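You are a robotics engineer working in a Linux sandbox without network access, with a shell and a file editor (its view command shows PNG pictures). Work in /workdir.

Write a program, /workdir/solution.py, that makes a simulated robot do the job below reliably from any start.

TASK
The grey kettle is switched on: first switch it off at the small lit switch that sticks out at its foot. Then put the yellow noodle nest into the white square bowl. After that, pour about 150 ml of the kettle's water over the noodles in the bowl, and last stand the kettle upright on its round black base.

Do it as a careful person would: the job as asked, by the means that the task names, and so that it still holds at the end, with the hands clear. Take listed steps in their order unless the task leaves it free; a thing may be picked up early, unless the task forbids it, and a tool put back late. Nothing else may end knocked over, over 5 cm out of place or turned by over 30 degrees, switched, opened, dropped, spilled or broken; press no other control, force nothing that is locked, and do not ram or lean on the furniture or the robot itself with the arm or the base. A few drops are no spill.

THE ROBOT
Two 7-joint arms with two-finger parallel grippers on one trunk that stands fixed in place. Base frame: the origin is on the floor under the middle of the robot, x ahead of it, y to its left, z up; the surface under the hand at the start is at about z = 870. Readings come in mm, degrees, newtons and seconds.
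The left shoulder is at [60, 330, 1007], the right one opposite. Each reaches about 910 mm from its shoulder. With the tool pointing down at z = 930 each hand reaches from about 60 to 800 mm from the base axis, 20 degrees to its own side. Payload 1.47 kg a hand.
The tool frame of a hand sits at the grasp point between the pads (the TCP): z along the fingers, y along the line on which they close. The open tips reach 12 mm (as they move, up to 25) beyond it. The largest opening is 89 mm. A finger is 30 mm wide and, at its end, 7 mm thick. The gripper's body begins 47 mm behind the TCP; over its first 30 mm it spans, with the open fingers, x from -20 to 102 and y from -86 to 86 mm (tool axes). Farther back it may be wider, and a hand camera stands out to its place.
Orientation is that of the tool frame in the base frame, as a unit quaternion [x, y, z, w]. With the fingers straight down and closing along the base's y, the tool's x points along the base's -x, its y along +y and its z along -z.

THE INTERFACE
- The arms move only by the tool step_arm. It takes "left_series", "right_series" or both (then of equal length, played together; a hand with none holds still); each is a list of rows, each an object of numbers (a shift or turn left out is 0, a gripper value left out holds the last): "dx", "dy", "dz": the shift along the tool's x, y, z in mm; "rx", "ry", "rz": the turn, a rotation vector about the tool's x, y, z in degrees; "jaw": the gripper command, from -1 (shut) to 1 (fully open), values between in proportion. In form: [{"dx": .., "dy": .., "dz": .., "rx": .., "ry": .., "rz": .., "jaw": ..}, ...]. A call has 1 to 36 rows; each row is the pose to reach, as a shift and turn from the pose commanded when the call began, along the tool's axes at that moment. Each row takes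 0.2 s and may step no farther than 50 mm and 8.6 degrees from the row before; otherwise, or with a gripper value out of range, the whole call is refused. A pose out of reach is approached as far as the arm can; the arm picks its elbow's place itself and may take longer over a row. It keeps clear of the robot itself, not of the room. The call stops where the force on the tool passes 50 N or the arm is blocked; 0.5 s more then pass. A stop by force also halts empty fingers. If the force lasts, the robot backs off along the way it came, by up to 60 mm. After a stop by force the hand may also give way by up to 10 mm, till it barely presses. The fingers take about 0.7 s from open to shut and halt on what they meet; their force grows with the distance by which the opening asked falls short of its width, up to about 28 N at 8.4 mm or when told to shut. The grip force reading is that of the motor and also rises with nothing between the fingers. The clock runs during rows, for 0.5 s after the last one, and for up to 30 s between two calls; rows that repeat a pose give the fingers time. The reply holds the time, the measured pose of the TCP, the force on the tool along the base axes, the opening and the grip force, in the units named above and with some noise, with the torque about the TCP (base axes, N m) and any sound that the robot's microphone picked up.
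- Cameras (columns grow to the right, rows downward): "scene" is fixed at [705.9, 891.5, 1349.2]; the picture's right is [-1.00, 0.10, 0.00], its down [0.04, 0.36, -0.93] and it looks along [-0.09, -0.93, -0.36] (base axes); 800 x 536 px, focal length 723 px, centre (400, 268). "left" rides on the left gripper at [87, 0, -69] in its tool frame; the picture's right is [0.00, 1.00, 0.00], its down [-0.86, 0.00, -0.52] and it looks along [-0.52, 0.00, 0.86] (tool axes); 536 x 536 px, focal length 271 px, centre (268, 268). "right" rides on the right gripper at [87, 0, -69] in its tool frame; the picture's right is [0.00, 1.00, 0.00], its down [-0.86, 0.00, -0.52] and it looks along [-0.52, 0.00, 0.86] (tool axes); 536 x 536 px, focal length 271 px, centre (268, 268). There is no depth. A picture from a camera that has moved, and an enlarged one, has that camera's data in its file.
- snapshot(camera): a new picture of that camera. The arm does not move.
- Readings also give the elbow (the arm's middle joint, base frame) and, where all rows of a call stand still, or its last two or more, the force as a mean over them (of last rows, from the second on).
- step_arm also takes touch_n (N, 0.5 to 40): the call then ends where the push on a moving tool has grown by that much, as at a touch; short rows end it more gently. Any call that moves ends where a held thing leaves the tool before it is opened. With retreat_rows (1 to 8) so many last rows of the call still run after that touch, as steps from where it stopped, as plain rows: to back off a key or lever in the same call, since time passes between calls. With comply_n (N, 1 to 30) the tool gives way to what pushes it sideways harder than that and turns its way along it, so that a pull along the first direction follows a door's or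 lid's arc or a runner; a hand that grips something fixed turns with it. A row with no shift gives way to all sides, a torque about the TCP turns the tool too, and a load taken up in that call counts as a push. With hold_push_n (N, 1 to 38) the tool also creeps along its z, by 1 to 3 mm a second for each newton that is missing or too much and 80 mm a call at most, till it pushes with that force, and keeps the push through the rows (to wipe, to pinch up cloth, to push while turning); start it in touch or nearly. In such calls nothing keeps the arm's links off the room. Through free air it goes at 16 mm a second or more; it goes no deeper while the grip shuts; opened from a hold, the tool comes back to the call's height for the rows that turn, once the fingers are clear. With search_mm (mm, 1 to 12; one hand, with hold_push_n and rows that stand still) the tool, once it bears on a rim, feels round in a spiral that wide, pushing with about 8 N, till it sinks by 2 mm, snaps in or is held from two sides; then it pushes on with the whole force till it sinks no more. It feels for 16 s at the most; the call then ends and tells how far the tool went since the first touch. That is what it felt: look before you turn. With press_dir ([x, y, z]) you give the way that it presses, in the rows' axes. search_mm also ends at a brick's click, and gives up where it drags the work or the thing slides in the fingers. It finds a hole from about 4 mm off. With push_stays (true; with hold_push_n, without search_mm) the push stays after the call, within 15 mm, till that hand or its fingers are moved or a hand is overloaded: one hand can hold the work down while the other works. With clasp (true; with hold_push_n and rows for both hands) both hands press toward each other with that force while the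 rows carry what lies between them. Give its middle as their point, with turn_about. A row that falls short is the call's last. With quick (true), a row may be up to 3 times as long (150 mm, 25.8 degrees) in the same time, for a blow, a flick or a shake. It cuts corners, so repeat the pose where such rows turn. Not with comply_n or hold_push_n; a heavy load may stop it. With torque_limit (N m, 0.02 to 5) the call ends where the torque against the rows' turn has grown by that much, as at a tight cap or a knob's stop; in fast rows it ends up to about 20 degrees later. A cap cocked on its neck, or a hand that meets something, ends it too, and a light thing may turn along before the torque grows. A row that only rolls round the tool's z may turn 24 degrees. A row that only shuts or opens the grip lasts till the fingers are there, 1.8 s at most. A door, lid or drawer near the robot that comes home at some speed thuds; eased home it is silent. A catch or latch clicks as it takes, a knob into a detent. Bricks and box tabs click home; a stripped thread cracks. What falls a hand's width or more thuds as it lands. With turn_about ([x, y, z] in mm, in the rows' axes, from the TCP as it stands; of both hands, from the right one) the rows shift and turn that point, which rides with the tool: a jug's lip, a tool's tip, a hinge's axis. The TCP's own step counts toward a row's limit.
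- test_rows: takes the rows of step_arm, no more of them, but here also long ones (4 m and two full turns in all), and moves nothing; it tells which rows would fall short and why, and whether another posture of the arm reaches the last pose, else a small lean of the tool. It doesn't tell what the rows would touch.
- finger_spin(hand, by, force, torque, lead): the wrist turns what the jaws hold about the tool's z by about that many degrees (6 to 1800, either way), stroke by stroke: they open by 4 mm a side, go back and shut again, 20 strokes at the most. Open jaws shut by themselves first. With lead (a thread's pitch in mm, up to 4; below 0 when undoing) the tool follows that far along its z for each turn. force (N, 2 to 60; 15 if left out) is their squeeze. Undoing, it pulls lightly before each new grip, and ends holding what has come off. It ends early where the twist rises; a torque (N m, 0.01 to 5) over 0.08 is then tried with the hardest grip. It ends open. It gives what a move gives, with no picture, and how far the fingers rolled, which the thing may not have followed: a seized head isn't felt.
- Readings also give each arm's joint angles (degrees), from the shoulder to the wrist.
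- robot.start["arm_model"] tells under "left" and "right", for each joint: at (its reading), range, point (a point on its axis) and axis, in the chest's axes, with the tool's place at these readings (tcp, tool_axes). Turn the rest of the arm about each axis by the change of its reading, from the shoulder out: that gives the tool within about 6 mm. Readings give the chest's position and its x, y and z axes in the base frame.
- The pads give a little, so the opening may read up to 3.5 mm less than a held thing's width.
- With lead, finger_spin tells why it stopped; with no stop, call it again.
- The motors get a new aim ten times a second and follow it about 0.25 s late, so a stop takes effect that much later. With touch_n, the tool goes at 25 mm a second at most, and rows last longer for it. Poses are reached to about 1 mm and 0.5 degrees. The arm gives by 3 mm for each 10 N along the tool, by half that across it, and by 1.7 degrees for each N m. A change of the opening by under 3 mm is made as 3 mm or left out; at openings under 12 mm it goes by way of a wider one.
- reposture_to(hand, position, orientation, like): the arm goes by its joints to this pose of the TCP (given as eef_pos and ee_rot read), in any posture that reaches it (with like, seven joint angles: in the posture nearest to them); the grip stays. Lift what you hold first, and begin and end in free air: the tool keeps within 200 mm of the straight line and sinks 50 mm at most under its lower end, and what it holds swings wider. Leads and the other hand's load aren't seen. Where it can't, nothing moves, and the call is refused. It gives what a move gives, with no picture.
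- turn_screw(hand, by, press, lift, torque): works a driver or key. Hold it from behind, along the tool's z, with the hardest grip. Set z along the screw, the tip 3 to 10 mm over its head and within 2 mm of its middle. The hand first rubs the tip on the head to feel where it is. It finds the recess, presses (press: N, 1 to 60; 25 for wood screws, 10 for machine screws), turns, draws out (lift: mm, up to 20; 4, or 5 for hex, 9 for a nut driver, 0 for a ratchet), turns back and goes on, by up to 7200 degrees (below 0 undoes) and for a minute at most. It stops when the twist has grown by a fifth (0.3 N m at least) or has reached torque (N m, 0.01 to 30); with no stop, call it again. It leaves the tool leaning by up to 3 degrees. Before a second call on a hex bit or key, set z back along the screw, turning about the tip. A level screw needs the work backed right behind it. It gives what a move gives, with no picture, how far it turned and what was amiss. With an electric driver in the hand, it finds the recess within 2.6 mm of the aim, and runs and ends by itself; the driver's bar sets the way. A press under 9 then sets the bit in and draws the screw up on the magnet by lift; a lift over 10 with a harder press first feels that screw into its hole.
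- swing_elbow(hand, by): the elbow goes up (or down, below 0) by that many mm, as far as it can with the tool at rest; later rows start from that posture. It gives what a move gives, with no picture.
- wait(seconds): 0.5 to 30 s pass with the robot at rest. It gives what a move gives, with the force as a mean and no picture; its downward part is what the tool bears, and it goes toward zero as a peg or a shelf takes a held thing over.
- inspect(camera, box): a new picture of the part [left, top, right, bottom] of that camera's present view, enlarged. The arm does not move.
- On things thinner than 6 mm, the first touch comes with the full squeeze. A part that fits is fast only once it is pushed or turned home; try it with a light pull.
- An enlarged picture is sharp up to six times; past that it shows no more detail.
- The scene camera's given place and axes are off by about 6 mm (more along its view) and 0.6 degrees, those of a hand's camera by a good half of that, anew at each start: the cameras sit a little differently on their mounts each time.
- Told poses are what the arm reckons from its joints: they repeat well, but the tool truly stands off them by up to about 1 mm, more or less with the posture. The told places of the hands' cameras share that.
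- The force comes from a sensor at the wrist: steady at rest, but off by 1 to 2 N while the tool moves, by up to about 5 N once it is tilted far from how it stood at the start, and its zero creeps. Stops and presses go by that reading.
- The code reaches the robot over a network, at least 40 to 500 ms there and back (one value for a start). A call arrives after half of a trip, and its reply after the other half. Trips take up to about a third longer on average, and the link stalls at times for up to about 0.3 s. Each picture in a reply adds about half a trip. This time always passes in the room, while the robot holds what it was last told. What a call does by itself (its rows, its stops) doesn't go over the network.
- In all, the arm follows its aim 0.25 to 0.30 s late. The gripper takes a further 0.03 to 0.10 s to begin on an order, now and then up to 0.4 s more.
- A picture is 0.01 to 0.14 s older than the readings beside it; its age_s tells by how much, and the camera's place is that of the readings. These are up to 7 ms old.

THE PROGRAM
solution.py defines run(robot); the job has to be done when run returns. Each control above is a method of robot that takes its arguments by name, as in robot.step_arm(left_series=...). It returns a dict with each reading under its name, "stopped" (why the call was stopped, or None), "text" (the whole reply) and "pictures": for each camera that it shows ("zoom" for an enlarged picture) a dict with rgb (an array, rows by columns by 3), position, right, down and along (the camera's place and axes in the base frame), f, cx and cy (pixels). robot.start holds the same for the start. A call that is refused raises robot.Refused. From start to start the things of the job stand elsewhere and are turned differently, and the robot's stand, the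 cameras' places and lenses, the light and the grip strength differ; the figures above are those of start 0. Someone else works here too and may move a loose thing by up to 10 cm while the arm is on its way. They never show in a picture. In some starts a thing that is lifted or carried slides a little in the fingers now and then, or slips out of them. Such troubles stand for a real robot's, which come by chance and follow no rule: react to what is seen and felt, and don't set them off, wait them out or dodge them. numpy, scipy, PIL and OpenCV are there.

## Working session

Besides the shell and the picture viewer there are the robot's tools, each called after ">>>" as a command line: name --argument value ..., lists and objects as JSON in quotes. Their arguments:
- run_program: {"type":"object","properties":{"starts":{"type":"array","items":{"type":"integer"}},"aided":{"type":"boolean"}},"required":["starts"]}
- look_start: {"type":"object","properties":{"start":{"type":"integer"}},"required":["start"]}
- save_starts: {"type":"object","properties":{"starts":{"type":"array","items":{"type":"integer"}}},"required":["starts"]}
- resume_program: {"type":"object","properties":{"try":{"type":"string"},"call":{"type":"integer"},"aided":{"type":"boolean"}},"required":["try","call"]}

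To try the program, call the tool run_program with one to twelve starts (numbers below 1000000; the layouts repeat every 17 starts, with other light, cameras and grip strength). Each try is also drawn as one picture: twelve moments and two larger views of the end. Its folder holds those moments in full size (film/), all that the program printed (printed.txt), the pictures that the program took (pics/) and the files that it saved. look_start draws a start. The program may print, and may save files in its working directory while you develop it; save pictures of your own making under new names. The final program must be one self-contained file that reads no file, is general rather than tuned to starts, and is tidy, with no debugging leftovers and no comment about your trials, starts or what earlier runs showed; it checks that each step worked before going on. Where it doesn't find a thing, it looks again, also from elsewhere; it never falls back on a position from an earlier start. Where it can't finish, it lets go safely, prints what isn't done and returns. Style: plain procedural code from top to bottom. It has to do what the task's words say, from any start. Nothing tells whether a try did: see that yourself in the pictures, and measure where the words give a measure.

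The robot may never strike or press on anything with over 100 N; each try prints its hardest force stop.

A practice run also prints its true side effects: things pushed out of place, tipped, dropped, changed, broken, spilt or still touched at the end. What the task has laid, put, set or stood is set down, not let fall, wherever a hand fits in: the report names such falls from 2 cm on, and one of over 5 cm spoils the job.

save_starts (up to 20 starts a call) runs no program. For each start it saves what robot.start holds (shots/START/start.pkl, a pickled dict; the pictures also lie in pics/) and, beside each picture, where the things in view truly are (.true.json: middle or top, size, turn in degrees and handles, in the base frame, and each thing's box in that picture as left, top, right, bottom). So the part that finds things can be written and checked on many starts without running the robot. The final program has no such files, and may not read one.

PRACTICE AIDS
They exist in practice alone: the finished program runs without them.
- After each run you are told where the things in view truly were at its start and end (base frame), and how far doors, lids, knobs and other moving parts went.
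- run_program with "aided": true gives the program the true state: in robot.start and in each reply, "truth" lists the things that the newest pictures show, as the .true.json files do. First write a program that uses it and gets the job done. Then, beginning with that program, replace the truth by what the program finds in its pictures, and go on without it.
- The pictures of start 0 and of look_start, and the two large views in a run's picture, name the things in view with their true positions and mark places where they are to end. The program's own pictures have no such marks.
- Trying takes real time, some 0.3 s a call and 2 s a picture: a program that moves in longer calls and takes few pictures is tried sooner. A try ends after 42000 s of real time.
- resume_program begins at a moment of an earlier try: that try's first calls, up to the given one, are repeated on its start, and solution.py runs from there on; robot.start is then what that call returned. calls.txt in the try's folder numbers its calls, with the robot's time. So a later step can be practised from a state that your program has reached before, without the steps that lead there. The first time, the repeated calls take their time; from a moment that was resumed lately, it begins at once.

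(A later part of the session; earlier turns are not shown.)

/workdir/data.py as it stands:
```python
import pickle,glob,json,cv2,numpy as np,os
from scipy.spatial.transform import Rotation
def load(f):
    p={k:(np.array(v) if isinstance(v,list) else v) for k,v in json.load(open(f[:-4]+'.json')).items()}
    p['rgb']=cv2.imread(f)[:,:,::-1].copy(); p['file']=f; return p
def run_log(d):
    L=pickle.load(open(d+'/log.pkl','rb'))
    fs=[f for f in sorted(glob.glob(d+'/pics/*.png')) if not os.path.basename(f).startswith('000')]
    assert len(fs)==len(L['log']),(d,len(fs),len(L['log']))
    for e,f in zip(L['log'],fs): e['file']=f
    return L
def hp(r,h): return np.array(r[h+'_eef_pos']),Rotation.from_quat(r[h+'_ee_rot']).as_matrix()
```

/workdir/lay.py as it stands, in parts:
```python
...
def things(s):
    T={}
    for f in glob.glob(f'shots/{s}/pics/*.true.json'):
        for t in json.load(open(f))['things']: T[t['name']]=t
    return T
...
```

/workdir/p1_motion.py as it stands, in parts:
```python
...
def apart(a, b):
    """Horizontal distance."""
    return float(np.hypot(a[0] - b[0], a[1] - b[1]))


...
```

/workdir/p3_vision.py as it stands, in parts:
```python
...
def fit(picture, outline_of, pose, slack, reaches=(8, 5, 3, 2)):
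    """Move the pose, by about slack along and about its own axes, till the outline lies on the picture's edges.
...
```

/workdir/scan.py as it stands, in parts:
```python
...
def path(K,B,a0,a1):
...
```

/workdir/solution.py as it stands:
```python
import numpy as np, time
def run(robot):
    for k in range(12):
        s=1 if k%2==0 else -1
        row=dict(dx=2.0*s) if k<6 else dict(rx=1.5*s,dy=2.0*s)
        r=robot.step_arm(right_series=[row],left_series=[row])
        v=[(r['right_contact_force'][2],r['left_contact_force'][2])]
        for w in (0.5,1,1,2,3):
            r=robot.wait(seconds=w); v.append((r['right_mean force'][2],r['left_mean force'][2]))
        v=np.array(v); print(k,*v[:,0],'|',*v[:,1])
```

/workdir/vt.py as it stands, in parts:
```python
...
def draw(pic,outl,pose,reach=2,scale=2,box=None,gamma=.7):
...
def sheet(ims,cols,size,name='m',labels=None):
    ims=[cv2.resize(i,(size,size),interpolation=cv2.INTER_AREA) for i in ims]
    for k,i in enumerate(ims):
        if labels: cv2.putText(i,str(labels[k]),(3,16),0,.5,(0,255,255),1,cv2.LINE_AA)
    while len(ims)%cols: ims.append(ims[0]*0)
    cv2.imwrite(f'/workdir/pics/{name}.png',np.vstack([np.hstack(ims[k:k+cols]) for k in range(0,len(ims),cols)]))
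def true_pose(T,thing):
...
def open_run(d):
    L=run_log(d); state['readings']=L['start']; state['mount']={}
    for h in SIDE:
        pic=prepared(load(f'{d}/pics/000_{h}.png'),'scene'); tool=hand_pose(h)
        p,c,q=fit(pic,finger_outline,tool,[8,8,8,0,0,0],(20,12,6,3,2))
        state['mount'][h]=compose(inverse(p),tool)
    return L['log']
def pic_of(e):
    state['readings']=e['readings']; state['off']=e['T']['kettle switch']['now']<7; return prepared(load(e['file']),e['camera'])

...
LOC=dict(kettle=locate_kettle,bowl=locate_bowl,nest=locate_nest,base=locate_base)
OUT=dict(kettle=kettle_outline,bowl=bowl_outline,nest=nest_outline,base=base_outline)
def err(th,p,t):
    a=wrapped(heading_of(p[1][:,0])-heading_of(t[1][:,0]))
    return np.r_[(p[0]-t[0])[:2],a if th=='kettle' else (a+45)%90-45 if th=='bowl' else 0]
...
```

```bash
cd /workdir && cat dev_truth.py dev_log.py vt.py
```

```text
# ================================================================ DEV: perception from the truth
def project(picture, points):
    line = np.asarray(points, float) - picture["position"]
    depth = line @ picture["along"]
    return np.stack([picture["cx"] + picture["f"] * (line @ picture["right"]) / depth,
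                     picture["cy"] + picture["f"] * (line @ picture["down"]) / depth], -1)


def view(camera, points=None):
    if points is None:
        return call("snapshot", camera=camera)["pictures"][camera]
    p, R = hand_pose(camera)
    cam = dict(position=p + R @ HAND_CAMERA, right=R[:, 1], down=R @ [-0.856, 0, -0.517], along=R @ [-0.517, 0, 0.856], f=271.2, cx=268, cy=268)
    px = project(cam, points)
    lo, hi = np.clip(px.min(0) - 15, 0, 500), np.clip(px.max(0) + 15, 36, 536)
    return call("inspect", camera=camera, box=[int(v) for v in (*lo, *hi)])["pictures"]["zoom"]


def hull_of(thing):
    return {"kettle": kettle_hull() * [1, 1, 1.2], "bowl": block((-70, 70), (-70, 70), (0, 70)),
            "nest": block((-70, 70), (-70, 70), (0, 30)), "base": circle(100, 10)}[thing]


def survey():
    for thing in ("kettle", "bowl", "nest"):
        state[thing] = true_pose(thing)


def find(thing, hand):
    view(hand, placed(state[thing], hull_of(thing)))
    view(hand)
    state[thing] = true_pose(thing)


def stands_still(thing, hand):
    old = state[thing]
    find(thing, hand)
    return apart(old[0], state[thing][0]) < 12


def overlook(hand, thing):
    K = state[thing][0]
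    d = toward(heading_of(state["kettle"][1][:, 0]) + 105)
    if not travel(hand, camera_pose(at_height(K - d * 290, TABLE + 370), at_height(K - d * 110, TABLE + 40), 0)):
        raise Failed("cannot overlook")
    find(thing, hand)


def lamp_is_lit(hand):
    view(hand, placed(state["kettle"], LAMP + block((-25, 25), (-25, 25), (-10, 10))))
    return DEV["T"]["kettle switch"]["now"] > 7


def crowding(nest, heading):
    return 0


def check_grip():
    view("left", placed(kettle_now(), hull_of("kettle")))
    view("right")
    state["held"] = compose(inverse(hand_pose("right")), true_pose("kettle"))


# ================================================================ DEV: logging
import pickle, sys, time
np.set_printoptions(precision=1, suppress=True, linewidth=200)
DEV = dict(T={}, log=[], n=0, last={}, lines=[])


def dlog(*a):
    DEV["lines"].append(" ".join(str(x) for x in a))


def true_pose(thing):
    T = DEV["T"]
    if thing == "kettle":
        k, s = T["kettle"], T["kettle switch"]
        A = [[31.5, 0, 98], [125.3, 0, 113], [36.5, -63.2, 22]]
        B = [k["centre"], k["handles"][0], s["pivot"]]
        if "kettle lid" in T:
            A += [[60, 0, 195]]; B += [T["kettle lid"]["pivot"]]
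        A, B = np.array(A), np.array(B, float)
        R = Rotation.align_vectors(np.r_[B - B.mean(0), [np.array(s["axis"]) * 80]], np.r_[A - A.mean(0), [[69.3, 40, 0]]])[0].as_matrix()
        if k["tilt"] == 0 and k["foot_top_z"][0] < SEAT + 2:
            return at_height(np.array(k["centre"]) - 31.5 * toward(k["yaw"]), SEAT), turn(UP * k["yaw"])
        return B.mean(0) - R @ A.mean(0) - [1.0, 0.7, 1.7], R
    t = T[{"bowl": "square bowl", "nest": "noodle nest", "base": "kettle base" if "kettle base" in T else "kettle"}[thing]]
    c = np.array(t["centre"]) - (31.5 * toward(t["yaw"]) if t["name"] == "kettle" else 0)
    return at_height(c, TABLE), turn(UP * t["yaw"])


def dev_note(reply):
    for t in reply.get("truth", []):
        if "centre" not in t: continue
        DEV["T"][t["name"]] = t
        key = np.r_[t["centre"], t.get("now", 0), t.get("tilt", 0)]
        old = DEV["last"].get(t["name"])
        held = "held" in state and t["name"].startswith("kettle") and "base" not in t["name"]
        if old is None: DEV["last"][t["name"]] = key
        elif np.abs(key - old).max() > 1.5 and not (held and t["name"] != "kettle lid") and not (held and abs(key[3] - old[3]) < 1.5):
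            dlog("      ~", t["name"], key, t.get("yaw", ""))
            DEV["last"][t["name"]] = key


plain_call = call


def call(name, **a):
    who = [f.f_code.co_name for f in (sys._getframe(k) for k in range(1, 5))]
    try:
        r = plain_call(name, **a)
    except state["robot"].Refused as e:
        dlog("REFUSED", name, e); raise
    DEV["n"] += 1
    if name in ("snapshot", "inspect"):
        dlog(f"{DEV['n']:3d} {name} {a['camera']} {who[1:3]}")
        dev_note(r)
        DEV["log"].append(dict(camera=a["camera"], who=who, T=dict(DEV["T"]), seen=[t["name"] for t in r.get("truth", [])], held=state.get("held"),
                               belief={k: state.get(k) for k in ("kettle", "bowl", "nest", "base")},
                               readings={k: v for k, v in state["readings"].items() if k.startswith(("left_", "right_"))}))
        return r
    h = a.get("hand") or ("left" if "left_series" in a else "right")
    p, R = hand_pose(h)
    notes = [l for l in r["text"].split("\n") if not l.startswith(("left_", "right_", "time_s", "chest", "right joints", "left joints"))]
    extra = ""
    if "held" in state and h == "right" and "kettle" in DEV["T"]:
        for t in r.get("truth", []):
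            if "centre" in t: DEV["T"][t["name"]] = t
        d = compose(inverse(kettle_now()), true_pose("kettle"))
        extra = f" slip={d[0]}{turn_of(d[1])}"
    dlog(f"{DEV['n']:3d} {r['time_s']:5.1f} {'<'.join(who[1:])} {h[0]} p={p} F={np.array(r.get(h + '_mean force', r[h + '_contact_force']))} T={np.round(np.array(r[h + '_torque']) * 100).astype(int)} gap={r[h + '_finger_gap']}/{r[h + '_grasp_force']:.0f}"
          f" q={','.join(str(round(v)) for v in r[h + '_joint angles'])}{extra}", *[n[:110] for n in notes])
    dev_note(r)
    return r


plain_run = run


def run(robot):
    state["robot"] = robot
    dev_note(robot.start)
    t0 = time.process_time()
    try:
        plain_run(robot)
    finally:
        print("cpu", round(time.process_time() - t0, 1))
        open("dev.txt", "w").write("\n".join(DEV["lines"]) + "\n")
        pickle.dump(dict(log=DEV["log"], start={k: v for k, v in robot.start.items() if k != "pictures"}), open("log.pkl", "wb"))
import sys,os,glob,pickle,json
exec(open('/workdir/p1_motion.py').read()); exec(open('/workdir/p2_shapes.py').read()); exec(open('/workdir/'+os.environ.get('V','p3_vision.py')).read())
from data import load,run_log,hp
np.set_printoptions(precision=1,suppress=True,linewidth=200)
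state['mount']={}
def start(n):
    st=pickle.load(open(f'/workdir/shots/{n}/start.pkl','rb')); state['readings']=st; state['mount']={}; return st
def draw(pic,outl,pose,reach=2,scale=2,box=None,gamma=.7):
    im=(255*(pic['rgb'][:,:,::-1]/255.)**gamma).astype(np.uint8); im[pic['open']<.5]//=2
    im=cv2.resize(im,None,fx=scale,fy=scale,interpolation=cv2.INTER_CUBIC)
    P,T,N,F=edges_near(pic,outline_at(pic,outl,pose),reach); px=project(pic,P)
    for p,t,f in zip(px,T,F):
        ok=f and np.linalg.norm(p-t)<1.2
        cv2.circle(im,tuple(int(v) for v in (p+.5)*scale*16),20,(0,255,0) if ok else (0,0,255),-1,cv2.LINE_AA,4)
    if box=='auto' and len(px):
        c=(px.min(0)+px.max(0))/2*scale; r=np.ptp(px,axis=0).max()*scale*.62+10
        im=cv2.getRectSubPix(im,(int(2*r),int(2*r)),tuple(map(float,c)))
    return im
def sheet(ims,cols,size,name='m',labels=None):
    ims=[cv2.resize(i,(size,size),interpolation=cv2.INTER_AREA) for i in ims]
    for k,i in enumerate(ims):
        if labels: cv2.putText(i,str(labels[k]),(3,16),0,.5,(0,255,255),1,cv2.LINE_AA)
    while len(ims)%cols: ims.append(ims[0]*0)
    cv2.imwrite(f'/workdir/pics/{name}.png',np.vstack([np.hstack(ims[k:k+cols]) for k in range(0,len(ims),cols)]))
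def true_pose(T,thing):
    if thing == "kettle":
        k, s = T["kettle"], T["kettle switch"]
        A = [[31.5, 0, 98], [125.3, 0, 113], [36.5, -63.2, 22]]
        B = [k["centre"], k["handles"][0], s["pivot"]]
        if "kettle lid" in T:
            A += [[60, 0, 195]]; B += [T["kettle lid"]["pivot"]]
        A, B = np.array(A), np.array(B, float)
        R = Rotation.align_vectors(np.r_[B - B.mean(0), [np.array(s["axis"]) * 80]], np.r_[A - A.mean(0), [[69.3, 40, 0]]])[0].as_matrix()
        if k["tilt"] == 0 and k["foot_top_z"][0] < SEAT + 2:
            return at_height(np.array(k["centre"]) - 31.5 * toward(k["yaw"]), SEAT), turn(UP * k["yaw"])
        return B.mean(0) - R @ A.mean(0) - [1.0, 0.7, 1.7], R
    t = T[{"bowl": "square bowl", "nest": "noodle nest", "base": "kettle base" if "kettle base" in T else "kettle"}[thing]]
    c = np.array(t["centre"]) - (31.5 * toward(t["yaw"]) if t["name"] == "kettle" else 0)
    return at_height(c, TABLE), turn(UP * t["yaw"])
def open_run(d):
    L=run_log(d); state['readings']=L['start']; state['mount']={}
    for h in SIDE:
        pic=prepared(load(f'{d}/pics/000_{h}.png'),'scene'); tool=hand_pose(h)
        p,c,q=fit(pic,finger_outline,tool,[8,8,8,0,0,0],(20,12,6,3,2))
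        state['mount'][h]=compose(inverse(p),tool)
    return L['log']
def pic_of(e):
    state['readings']=e['readings']; state['off']=e['T']['kettle switch']['now']<7; return prepared(load(e['file']),e['camera'])

def calibrated_start(n):
    st=start(n)
    for h in SIDE:
        tool=hand_pose(h); p,c,q=fit(prepared(st['pictures'][h],'scene'),finger_outline,tool,[8,8,8,0,0,0],(20,12,6,3,2)); state['mount'][h]=compose(inverse(p),tool)
    return st
LOC=dict(kettle=locate_kettle,bowl=locate_bowl,nest=locate_nest,base=locate_base)
OUT=dict(kettle=kettle_outline,bowl=bowl_outline,nest=nest_outline,base=base_outline)
def err(th,p,t):
    a=wrapped(heading_of(p[1][:,0])-heading_of(t[1][:,0]))
    return np.r_[(p[0]-t[0])[:2],a if th=='kettle' else (a+45)%90-45 if th=='bowl' else 0]
def wrapped(a): return (a+180)%360-180
```

View /workdir/start0/pics/000_scene.png

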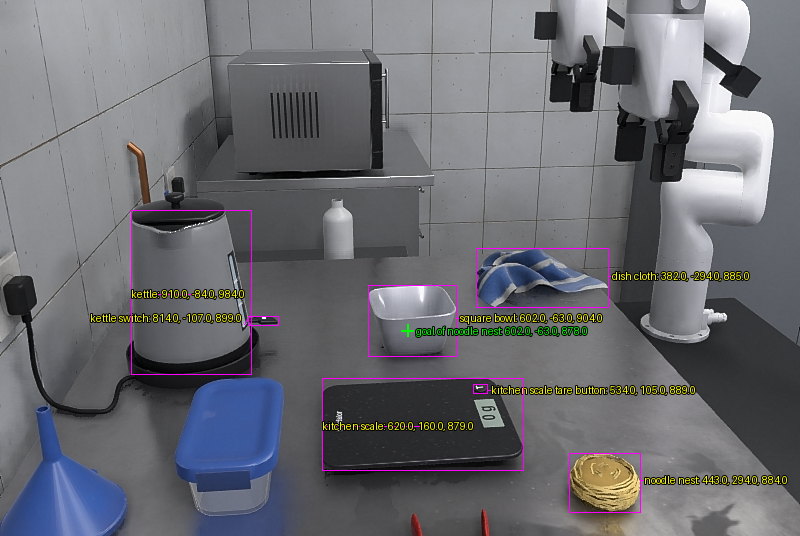

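```bash
cd /workdir && cat data.py t.py mock.py lay.py && ls runs && ls runs/016_start10 runs/016_start10/pics | head -80
```

```text
import pickle,glob,json,cv2,numpy as np,os
from scipy.spatial.transform import Rotation
def load(f):
    p={k:(np.array(v) if isinstance(v,list) else v) for k,v in json.load(open(f[:-4]+'.json')).items()}
    p['rgb']=cv2.imread(f)[:,:,::-1].copy(); p['file']=f; return p
def run_log(d):
    L=pickle.load(open(d+'/log.pkl','rb'))
    fs=[f for f in sorted(glob.glob(d+'/pics/*.png')) if not os.path.basename(f).startswith('000')]
    assert len(fs)==len(L['log']),(d,len(fs),len(L['log']))
    for e,f in zip(L['log'],fs): e['file']=f
    return L
def hp(r,h): return np.array(r[h+'_eef_pos']),Rotation.from_quat(r[h+'_ee_rot']).as_matrix()
exec(open('vt.py').read())
from lay import things
import time
for n in range(17):
    st=calibrated_start(n); T=things(n); t0=time.time(); o=[]
    pic=prepared(st['pictures']['scene'],'scene')
    for th in ('kettle','bowl','nest'):
        R=sorted(LOC[th](pic,np.array([580.,50,870]),450),key=lambda r:-r[2]*min(1,r[1]*2)); t=true_pose(T,th)
        bad=[r for r in R if apart(r[0][0],R[0][0][0])>20]
        o.append(f"{th[0]} {err(th,R[0][0],t).round()} {R[0][1]:.1f} {R[0][2]:.2f} ({bad[0][2] if bad else 0:.2f})")
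    print(n,*o,round(time.time()-t0,1),sep=' | ')
import sys,pickle,io,contextlib,numpy as np,time,traceback
import solution as S
from solution import *
from lay import things
class Mock:
    class Refused(Exception): pass
    def __init__(s,n,shift=None):
        s.st=pickle.load(open(f'shots/{n}/start.pkl','rb')); s.T=things(n); s.t=0
        for k,v in (shift or {}).items(): s.T[k]['centre']=list(np.array(s.T[k]['centre'])+v)
        state.clear(); state.update(model=s.st['arm_model'],chest=np.array(s.st['chest position']))
        s.q={h:np.array(s.st[h+'_joint angles']) for h in SIDE}; s.gap={h:88.8 for h in SIDE}; s.hold=None; s.bad=[]; s.water=0; s.T.pop('kettle lid',None)
        s.K=(at_height(np.array(s.T['kettle']['centre'])+[0,31.5,0],SEAT),turn(UP*-90))
        s.start=dict(s.st,truth=list(s.T.values()))
    def reply(s,**k):
        r=dict(stopped=None,text='',time_s=s.t,truth=list(s.T.values()),**k)
        for h in SIDE:
            p,R=forward(h,s.q[h])[0]
            F=[0,0,-13+s.water/102] if s.hold and s.hold[0]=='kettle' else [0,0,0]
            r.update({h+'_eef_pos':p,h+'_ee_rot':Rotation.from_matrix(R).as_quat(),h+'_joint angles':s.q[h].copy(),h+'_finger_gap':round(s.gap[h],1),h+'_grasp_force':0,h+'_contact_force':F,h+'_mean force':F,h+'_torque':[0,0,0]})
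        return r
    def snapshot(s,camera): return s.reply(pictures={camera:None})
    def inspect(s,camera,box): return s.reply(pictures={'zoom':None})
    def wait(s,seconds): s.t+=seconds; return s.reply()
    def reposture_to(s,hand,position,orientation,like): s.q[hand]=np.array(like); s.t+=3; s.after(hand); return s.reply()
    def after(s,h):
        P=forward(h,s.q[h])[0]
        if s.hold and s.hold[1]==h:
            O=compose(P,s.hold[2])
            if s.hold[0]=='nest': s.T['noodle nest']['centre']=O[0]
            else: s.K=O; s.water=max(s.water,(tilt_of(O)-73)*18)
    def step_arm(s,left_series=None,right_series=None,**k):
        h='left' if left_series else 'right'; P=forward(h,s.q[h])[0]; last=np.zeros(6)
        for r in left_series or right_series:
            v=np.array([r[k] for k in('dx','dy','dz','rx','ry','rz')])
            assert np.linalg.norm(v[:3]-last[:3])<50 and np.linalg.norm(turn_of(turn(last[3:]).T@turn(v[3:])))<8.6,(v,last); last=v
            g=compose(P,(v[:3],turn(v[3:]))); q=predict(h,s.q[h],[g]); s.t+=.2
            if q is None: s.bad.append((S.DEV['n'],h,g[0].round())); q=posture(h,[g]); assert q is not None,('unreachable',g[0])
            s.q[h]=q; s.after(h)
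            if 'jaw' in r:
                gap=(r['jaw']+1)*44.5
                if np.linalg.norm(g[0]-s.T['noodle nest']['centre'])<30 and gap<63: gap=63; s.hold=('nest',h,compose(inverse(g),(np.array(s.T['noodle nest']['centre']),np.eye(3))))
                elif gap<5 and g[0][2]<960: gap=26
                elif gap<5: gap=23; s.hold=('kettle',h,compose(inverse(g),s.K))
                elif s.hold and s.hold[1]==h: s.hold=None
                s.gap[h]=gap
            if h=='right' and g[0][2]<930 and g[0][0]>700: s.T['kettle switch']['now']=0
        s.t+=.5
        return s.reply()
tp=S.true_pose
for n in map(int,sys.argv[1:]):
    m=Mock(n); S.DEV.update(T={},log=[],n=0,last={},lines=[]); S.true_pose=lambda t:m.K if t=='kettle' else (at_height(m.st0,TABLE),np.eye(3)) if t=='base' else tp(t); m.st0=m.K[0]
    o=io.StringIO()
    try:
        with contextlib.redirect_stdout(o): S.run(m)
    except Exception: print(traceback.format_exc()[-700:])
    L=o.getvalue().split('\n')+S.DEV['lines']; open(f'pics/mock{n}.txt','w').write('\n'.join(L))
    print(n,'t',round(m.t),'calls',S.DEV['n'],m.bad[:3],[l for l in L if l.startswith(('Stopped','cpu','DEV poured'))],flush=True)
import json,glob,numpy as np
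def things(s):
    T={}
    for f in glob.glob(f'shots/{s}/pics/*.true.json'):
        for t in json.load(open(f))['things']: T[t['name']]=t
    return T
if __name__=='__main__':
  for s in range(17):
    T=things(s); k=np.array(T['kettle']['centre'])+[0,31.5,0]; b=T['square bowl']; n=T.get('noodle nest',{}).get('centre')
    P=k[:2]-130*np.array([.866,.5]); d=np.array(b['centre'][:2])-P
    rel=np.array([-(d@[.866,.5]),d@[-.5,.866]])
    print(s,'K',k[:2],'B',b['centre'][:2],b['yaw'],'behind/left of switch',rel.round(),'N',n,{a:t['centre'] for a,t in T.items() if a not in('kettle','square bowl','noodle nest','kettle switch','kettle lid','kitchen scale tare button')})
002_start13
003_start13
004_start13
005_start13
006_start0
007_start13
008_start13
009_start13
010_start10
011_start12
012_start12
013_start0
013_start10
013_start2
013_start29
013_start3
013_start8
014_start11
014_start3
014_start8
014_start9
015_start10
016_start0
016_start10
017_start10
018_start10
runs/016_start10:
calls.txt
dev.txt
film
film.png
log.pkl
pics
printed.txt
solution.py

runs/016_start10/pics:
000_left.json
000_left.png
000_right.json
000_right.png
000_scene.json
000_scene.png
002_zoom.json
002_zoom.png
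004_right.json
004_right.png
005_zoom.json
005_zoom.png
009_zoom.json
009_zoom.png
010_right.json
010_right.png
012_zoom.json
012_zoom.png
013_right.json
013_right.png
020_zoom.json
020_zoom.png
021_right.json
021_right.png
025_zoom.json
025_zoom.png
026_right.json
026_right.png
027_zoom.json
027_zoom.png
032_zoom.json
032_zoom.png
033_right.json
033_right.png
034_zoom.json
034_zoom.png
035_right.json
035_right.png
038_zoom.json
038_zoom.png
039_right.json
039_right.png
050_zoom.json
050_zoom.png
051_right.json
051_right.png
052_zoom.json
052_zoom.png
057_zoom.json
057_zoom.png
058_right.json
058_right.png
060_zoom.json
060_zoom.png
061_right.json
061_right.png
068_zoom.json
068_zoom.png
069_right.json
069_right.png
077_zoom.json
077_zoom.png
078_right.json
078_right.png
080_zoom.json
080_zoom.png
081_right.json
081_right.png
092_zoom.json
```

```bash
cd /workdir && cat > t1.py <<'EOF'
exec(open('vt.py').read())
L=open_run('runs/016_start10')
ims=[];lab=[]
for e in L:
    if 'zoom' in e['file']: continue
    im=cv2.imread(e['file']); ims.append(im); lab.append(os.path.basename(e['file'])[:5]+' '+','.join(w[:9] for w in e['who'][2:4]))
print(len(ims))
sheet(ims,6,300,labels=lab)
EOF
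python3 t1.py
```

```text
30
```

View /workdir/pics/m.png

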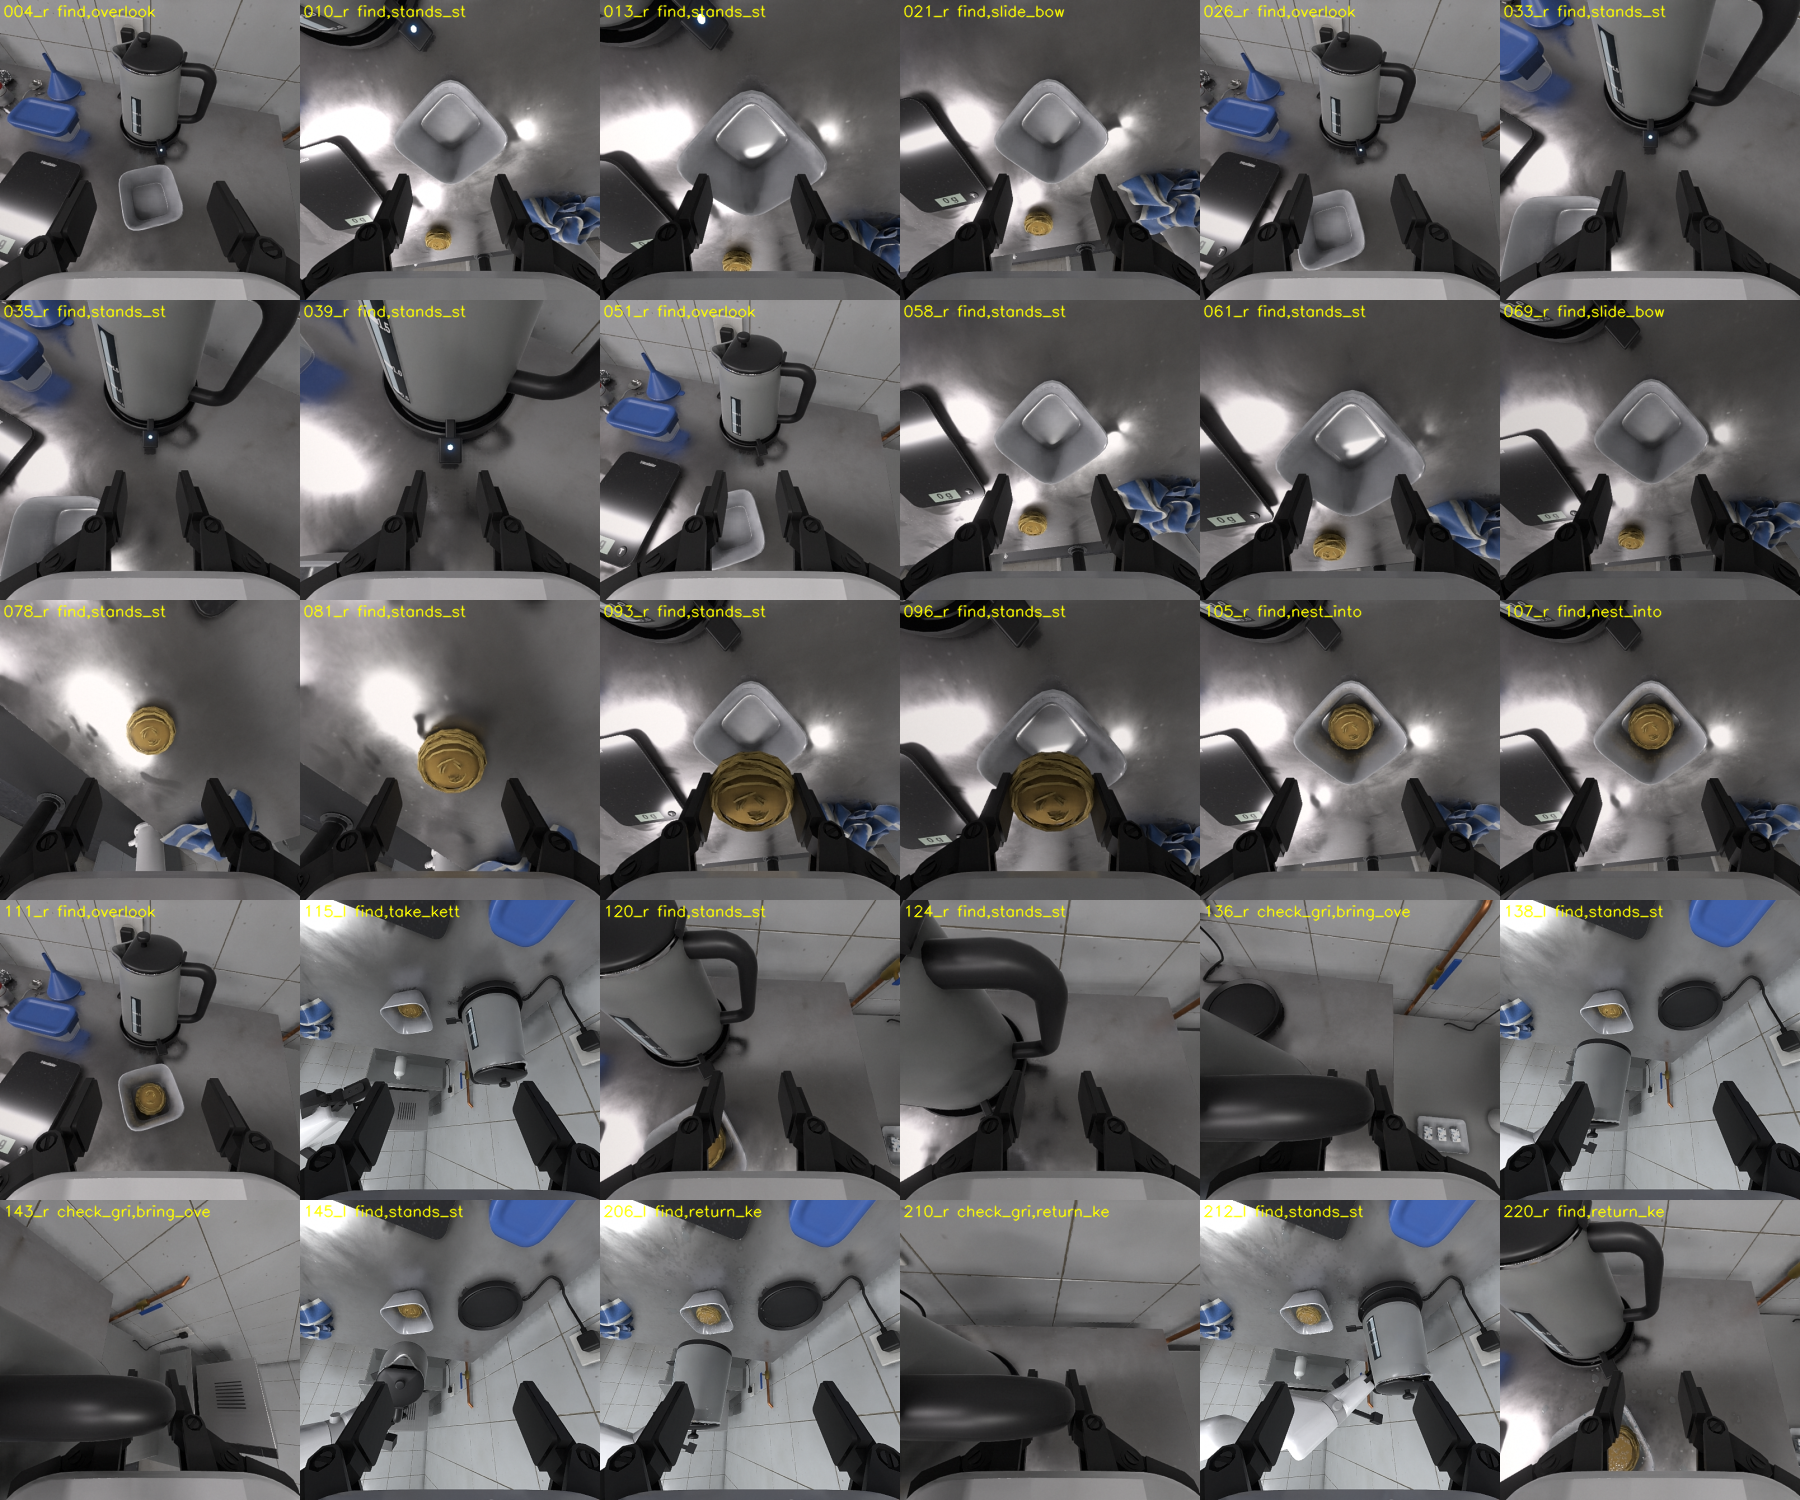

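```bash
cd /workdir && cat > t2.py <<'EOF'
exec(open('vt.py').read())
import time
NAME=dict(kettle='kettle',bowl='square bowl',nest='noodle nest',base='kettle base')
for d in sys.argv[1:]:
    L=open_run('runs/'+d); print(d)
    for e in L:
        if 'zoom' in e['file'] or e['camera']=='scene': continue
        pic=pic_of(e); o=[]
        for th in ('kettle','bowl','nest','base'):
            if th=='base' and e['camera']!='left': continue
            if th=='kettle' and e['held'] is not None: continue
            t=true_pose(e['T'],th); t0=time.time()
            R=sorted(LOC[th](pic,t[0]+[40,-30,0],130),key=lambda r:-r[2]*min(1,r[1]*2))
            good=[r for r in R if apart(r[0][0],t[0])<12]; bad=[r for r in R if apart(r[0][0],t[0])>=12]
            o.append(th[0]+(f" {err(th,good[0][0],t).round().astype(int)} {good[0][1]:.2f} {good[0][2]:.2f}" if good else ' --')+(f" ({bad[0][1]:.2f} {bad[0][2]:.2f})" if bad else '')+('!' if good and R[0] is not good[0] else ''))
        print(os.path.basename(e['file'])[:5],e['who'][3][:8],*o,sep=' | ')
EOF
python3 t2.py 016_start10 016_start0; grep -n "DEV" runs/016_start10/dev.txt | tr '\n' ';'
```

```text
016_start10
004_r | overlook | k [-2  2  0] 1.00 0.72 | b [1 2 0] 1.00 1.00 (1.00 0.39) | n -- (0.00 0.00)
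010_r | stands_s | k [0 1 0] 0.16 0.88 (0.62 0.20) | b [1 1 0] 1.00 0.68 (0.72 0.28) | n [1 2 0] 1.00 1.00
013_r | stands_s | k [-6 -7 -2] 0.12 0.68 (0.77 0.20)! | b [1 1 0] 0.79 0.92 (0.50 0.30) | n [4 0 0] 0.43 1.00
021_r | slide_bo | k -- (0.40 0.35) | b [1 1 0] 1.00 0.74 (1.00 0.31) | n [0 2 0] 1.00 1.00
026_r | overlook | k [-2  2  0] 1.00 0.72 | b [1 3 0] 0.50 1.00 (0.65 0.35) | n -- (0.00 0.00)
033_r | stands_s | k [0 2 0] 0.76 0.73 (0.58 0.25) | b -- (0.72 0.26) | n -- (0.00 0.00)
035_r | stands_s | k [0 2 0] 0.76 0.70 (0.75 0.29) | b -- (0.59 0.30) | n -- (0.00 0.00)
039_r | stands_s | k [1 1 0] 0.48 0.52 (0.56 0.28) | b -- (0.40 0.31) | n -- (0.00 0.00)
051_r | overlook | k [-2  2  0] 1.00 0.71 | b [1 3 0] 0.40 1.00 (0.31 0.72) | n -- (0.00 0.00)
058_r | stands_s | k -- (0.44 0.32) | b [ 1  1 -1] 1.00 0.76 (1.00 0.35) | n [-1  2  0] 1.00 1.00
061_r | stands_s | k -- (0.00 0.00) | b [-1  0 -1] 0.79 0.60 (0.78 0.40) | n [4 0 0] 0.62 1.00
069_r | slide_bo | k [0 1 1] 0.16 0.72 (0.19 0.28) | b [1 1 0] 1.00 0.84 (1.00 0.45) | n [2 1 0] 1.00 1.00
078_r | stands_s | k -- (0.00 0.00) | b -- (0.00 0.00) | n [3 0 0] 1.00 1.00
081_r | stands_s | k -- (0.00 0.00) | b -- (0.00 0.00) | n [3 5 0] 1.00 1.00
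093_r | stands_s | k [0 1 1] 0.15 0.71 (0.19 0.32) | b [1 1 0] 0.70 0.95 (0.65 0.37) | n -- (1.00 0.83)
096_r | stands_s | k [ -6  -7 -63] 0.27 0.21 (0.66 0.13)! | b [1 1 0] 0.57 0.78 (0.59 0.40) | n -- (0.88 0.90)
105_r | nest_int | k [0 1 1] 0.15 0.71 (0.59 0.25)! | b [1 1 0] 1.00 0.90 (1.00 0.41) | n [2 1 0] 1.00 1.00
107_r | nest_int | k [0 1 1] 0.15 0.75 (0.60 0.19) | b [1 1 0] 1.00 0.91 (1.00 0.42) | n [2 1 0] 1.00 1.00
111_r | overlook | k [-2  2  0] 1.00 0.69 | b [1 2 0] 1.00 1.00 (1.00 0.25) | n [1 2 0] 1.00 1.00
115_l | take_ket | k [-1  4  0] 1.00 0.75 (1.00 0.56) | b [2 1 1] 0.81 0.94 (0.81 0.35) | n [ 1 -4  0] 1.00 0.58 (1.00 0.66)! | b [0 3 0] 1.00 0.43 (1.00 0.32)
120_r | stands_s | k [0 1 0] 0.91 0.72 (0.95 0.19) | b [ 2  2 -4] 0.31 0.76 (0.15 0.75) | n [-2  0  0] 0.00 0.00 (0.00 0.16)
124_r | stands_s | k [ 0 -4  8] 0.68 0.40 (0.89 0.43)! | b -- (0.17 0.71) | n -- (0.00 0.00)
136_r | bring_ov | b -- (0.50 0.38) | n -- (0.00 0.00)
138_l | stands_s | b [2 1 1] 0.81 1.00 (0.82 0.36) | n [ 1 -6  0] 1.00 0.60 (1.00 0.68)! | b [0 3 0] 1.00 0.90 (1.00 0.29)
143_r | bring_ov | b -- (0.59 0.21) | n -- (0.00 0.00)
145_l | stands_s | b [2 1 1] 0.81 1.00 (0.95 0.32) | n [ 1 -6  0] 1.00 0.60 (1.00 0.66)! | b [0 3 0] 1.00 0.90 (1.00 0.32)
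206_l | return_k | b [1 1 1] 0.99 0.95 (1.00 0.39) | n -- (1.00 0.75) | b [0 3 0] 1.00 0.92 (1.00 0.32)
210_r | return_k | b -- (0.35 0.39) | n -- (0.00 0.00)
212_l | stands_s | b [1 1 1] 0.97 0.96 (1.00 0.40) | n -- (1.00 0.77) | b [0 3 0] 1.00 0.51 (1.00 0.36)
220_r | return_k | k [1 0 0] 0.90 0.68 (0.76 0.27) | b [-3 -1 -4] 0.19 0.87 (0.17 0.64) | n [-5  0  0] 0.25 0.77
016_start0
003_r | overlook | k [-3 -3  0] 1.00 0.70 (1.00 0.36) | b [ 0 -1  0] 0.42 1.00 (0.40 0.50) | n -- (0.00 0.00)
011_r | stands_s | k [-2 -2  0] 0.74 0.70 (0.75 0.31) | b -- (0.51 0.34) | n -- (0.00 0.00)
013_r | stands_s | k [-2 -2  0] 0.74 0.71 (0.67 0.30) | b -- (0.51 0.37) | n -- (0.00 0.00)
016_r | stands_s | k [-2 -2 -1] 0.44 0.79 (0.50 0.23) | b -- (0.41 0.33) | n -- (0.00 0.00)
029_r | overlook | k [-3 -3 -1] 1.00 0.68 (1.00 0.38) | b [ 0 -1 -1] 0.26 1.00 (0.44 0.46) | n -- (0.00 0.00)
038_l | stands_s | k -- (0.00 0.00) | b -- (0.00 0.00) | n [3 2 0] 1.00 1.00 | b -- (0.00 0.00)
041_l | stands_s | k -- (0.00 0.00) | b -- (0.00 0.00) | n [1 1 0] 1.00 0.97 | b -- (0.00 0.00)
053_l | stands_s | k -- (0.00 0.00) | b [1 2 0] 0.64 0.65 (0.64 0.20) | n -- (0.90 0.87) | b -- (0.00 0.00)
056_l | stands_s | k -- (0.00 0.00) | b [ 1  1 -1] 0.55 0.64 (0.66 0.32) | n -- (1.00 0.86) | b -- (0.00 0.00)
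065_l | nest_int | k -- (0.00 0.00) | b [0 1 0] 1.00 0.55 (0.85 0.35) | n [2 0 0] 1.00 1.00 | b -- (0.00 0.00)
068_l | nest_int | k -- (0.00 0.00) | b [0 1 0] 1.00 0.56 (0.85 0.38) | n [2 0 0] 1.00 1.00 | b [-2  4  0] 0.00 0.00 (0.00 0.00)!
138:DEV 52.0 51.8 6;141:DEV 54.0 53.9 18;144:DEV 56.0 56.1 6;147:DEV 58.0 58.0 -7;150:DEV 60.0 60.0 -9;153:DEV 62.0 62.0 3;156:DEV 64.0 63.9 -19;159:DEV 66.0 66.1 15;162:DEV 68.0 67.9 -3;165:DEV 70.0 70.1 23;168:DEV 71.0 70.8 6;171:DEV 73.0 73.2 31;175:DEV 74.0 74.0 30;179:DEV 75.0 75.1 -25;182:DEV 77.0 76.9 21;185:DEV 78.0 78.0 88;189:DEV 79.0 79.2 75;194:DEV 80.0 79.9 112;199:DEV 80.5 80.3 127;204:DEV 81.0 81.0 108;209:DEV 82.0 82.1 183;214:DEV poured 195.71865443425077 82.0;
```

```bash
cd /workdir && cat > t3.py <<'EOF'
from lay import *
for s in range(17):
    T=things(s); n=np.array(T['noodle nest']['centre'][:2]); o=[]
    for k,t in T.items():
        if k in('noodle nest','kettle switch','kettle lid','kitchen scale tare button') or 'size' not in t: continue
        a=np.radians(t.get('yaw',0)); d=n-t['centre'][:2]; l=np.abs([d@[np.cos(a),np.sin(a)],d@[-np.sin(a),np.cos(a)]])-np.array(t['size'][:2])/2
        o.append((round(np.linalg.norm(np.maximum(l,0))),k,round(t['size'][2])))
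    print(s,n,sorted(o)[:2])
EOF
python3 t3.py
```

```text
0 [443. 294.] [(83, 'kitchen scale', 18), (319, 'square bowl', 69)]
1 [334. 357.] [(209, 'kitchen scale', 18), (387, 'square bowl', 69)]
2 [344. 252.] [(398, 'square bowl', 69), (472, 'kettle', 196)]
3 [376.  50.] [(75, 'square bowl', 69), (84, 'kitchen scale', 18)]
4 [231.  19.] [(241, 'square bowl', 69), (252, 'kitchen scale', 18)]
5 [474. 370.] [(426, 'kettle', 196), (445, 'square bowl', 69)]
6 [232. 173.] [(366, 'square bowl', 69), (584, 'kettle', 196)]
7 [385. 218.] [(336, 'square bowl', 69), (441, 'kettle', 196)]
8 [331. 110.] [(266, 'square bowl', 69), (451, 'kettle', 196)]
9 [272.  41.] [(217, 'square bowl', 69), (231, 'kitchen scale', 18)]
10 [348.  64.] [(239, 'square bowl', 69), (434, 'kettle', 196)]
11 [383. 101.] [(107, 'kitchen scale', 18), (120, 'square bowl', 69)]
12 [239. 129.] [(221, 'kitchen scale', 18), (418, 'square bowl', 69)]
13 [328.  94.] [(136, 'kitchen scale', 18), (212, 'square bowl', 69)]
14 [341. 151.] [(119, 'kitchen scale', 18), (147, 'square bowl', 69)]
15 [543. 104.] [(187, 'square bowl', 69), (239, 'kettle', 196)]
16 [274. 333.] [(206, 'kitchen scale', 18), (369, 'square bowl', 69)]
```

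```bash
cd /workdir && cat > t4.py <<'EOF'
exec(open('vt.py').read())
ims=[];lab=[]
for d,fs,th in (('016_start0',('065_l','056_l'),'bowl'),('016_start10',('061_r','010_r'),'bowl'),('016_start10',('124_r','039_r'),'kettle')):
    L=open_run('runs/'+d)
    for e in L:
        if os.path.basename(e['file'])[:5] in fs:
            pic=pic_of(e); t=true_pose(e['T'],th)
            p,s,q=fit(pic,OUT[th],t,[10,10,1,0,0,8] if th=='bowl' else [10,10,4,1,1,5])
            ims.append(draw(pic,OUT[th],p,box='auto' if th=='bowl' else None)); lab.append(f"{os.path.basename(e['file'])[:5]} {err(th,p,t)} {s:.2f} {q:.2f}")
sheet(ims,3,600,labels=lab)
EOF
python3 t4.py
```

```text
(no output)
```

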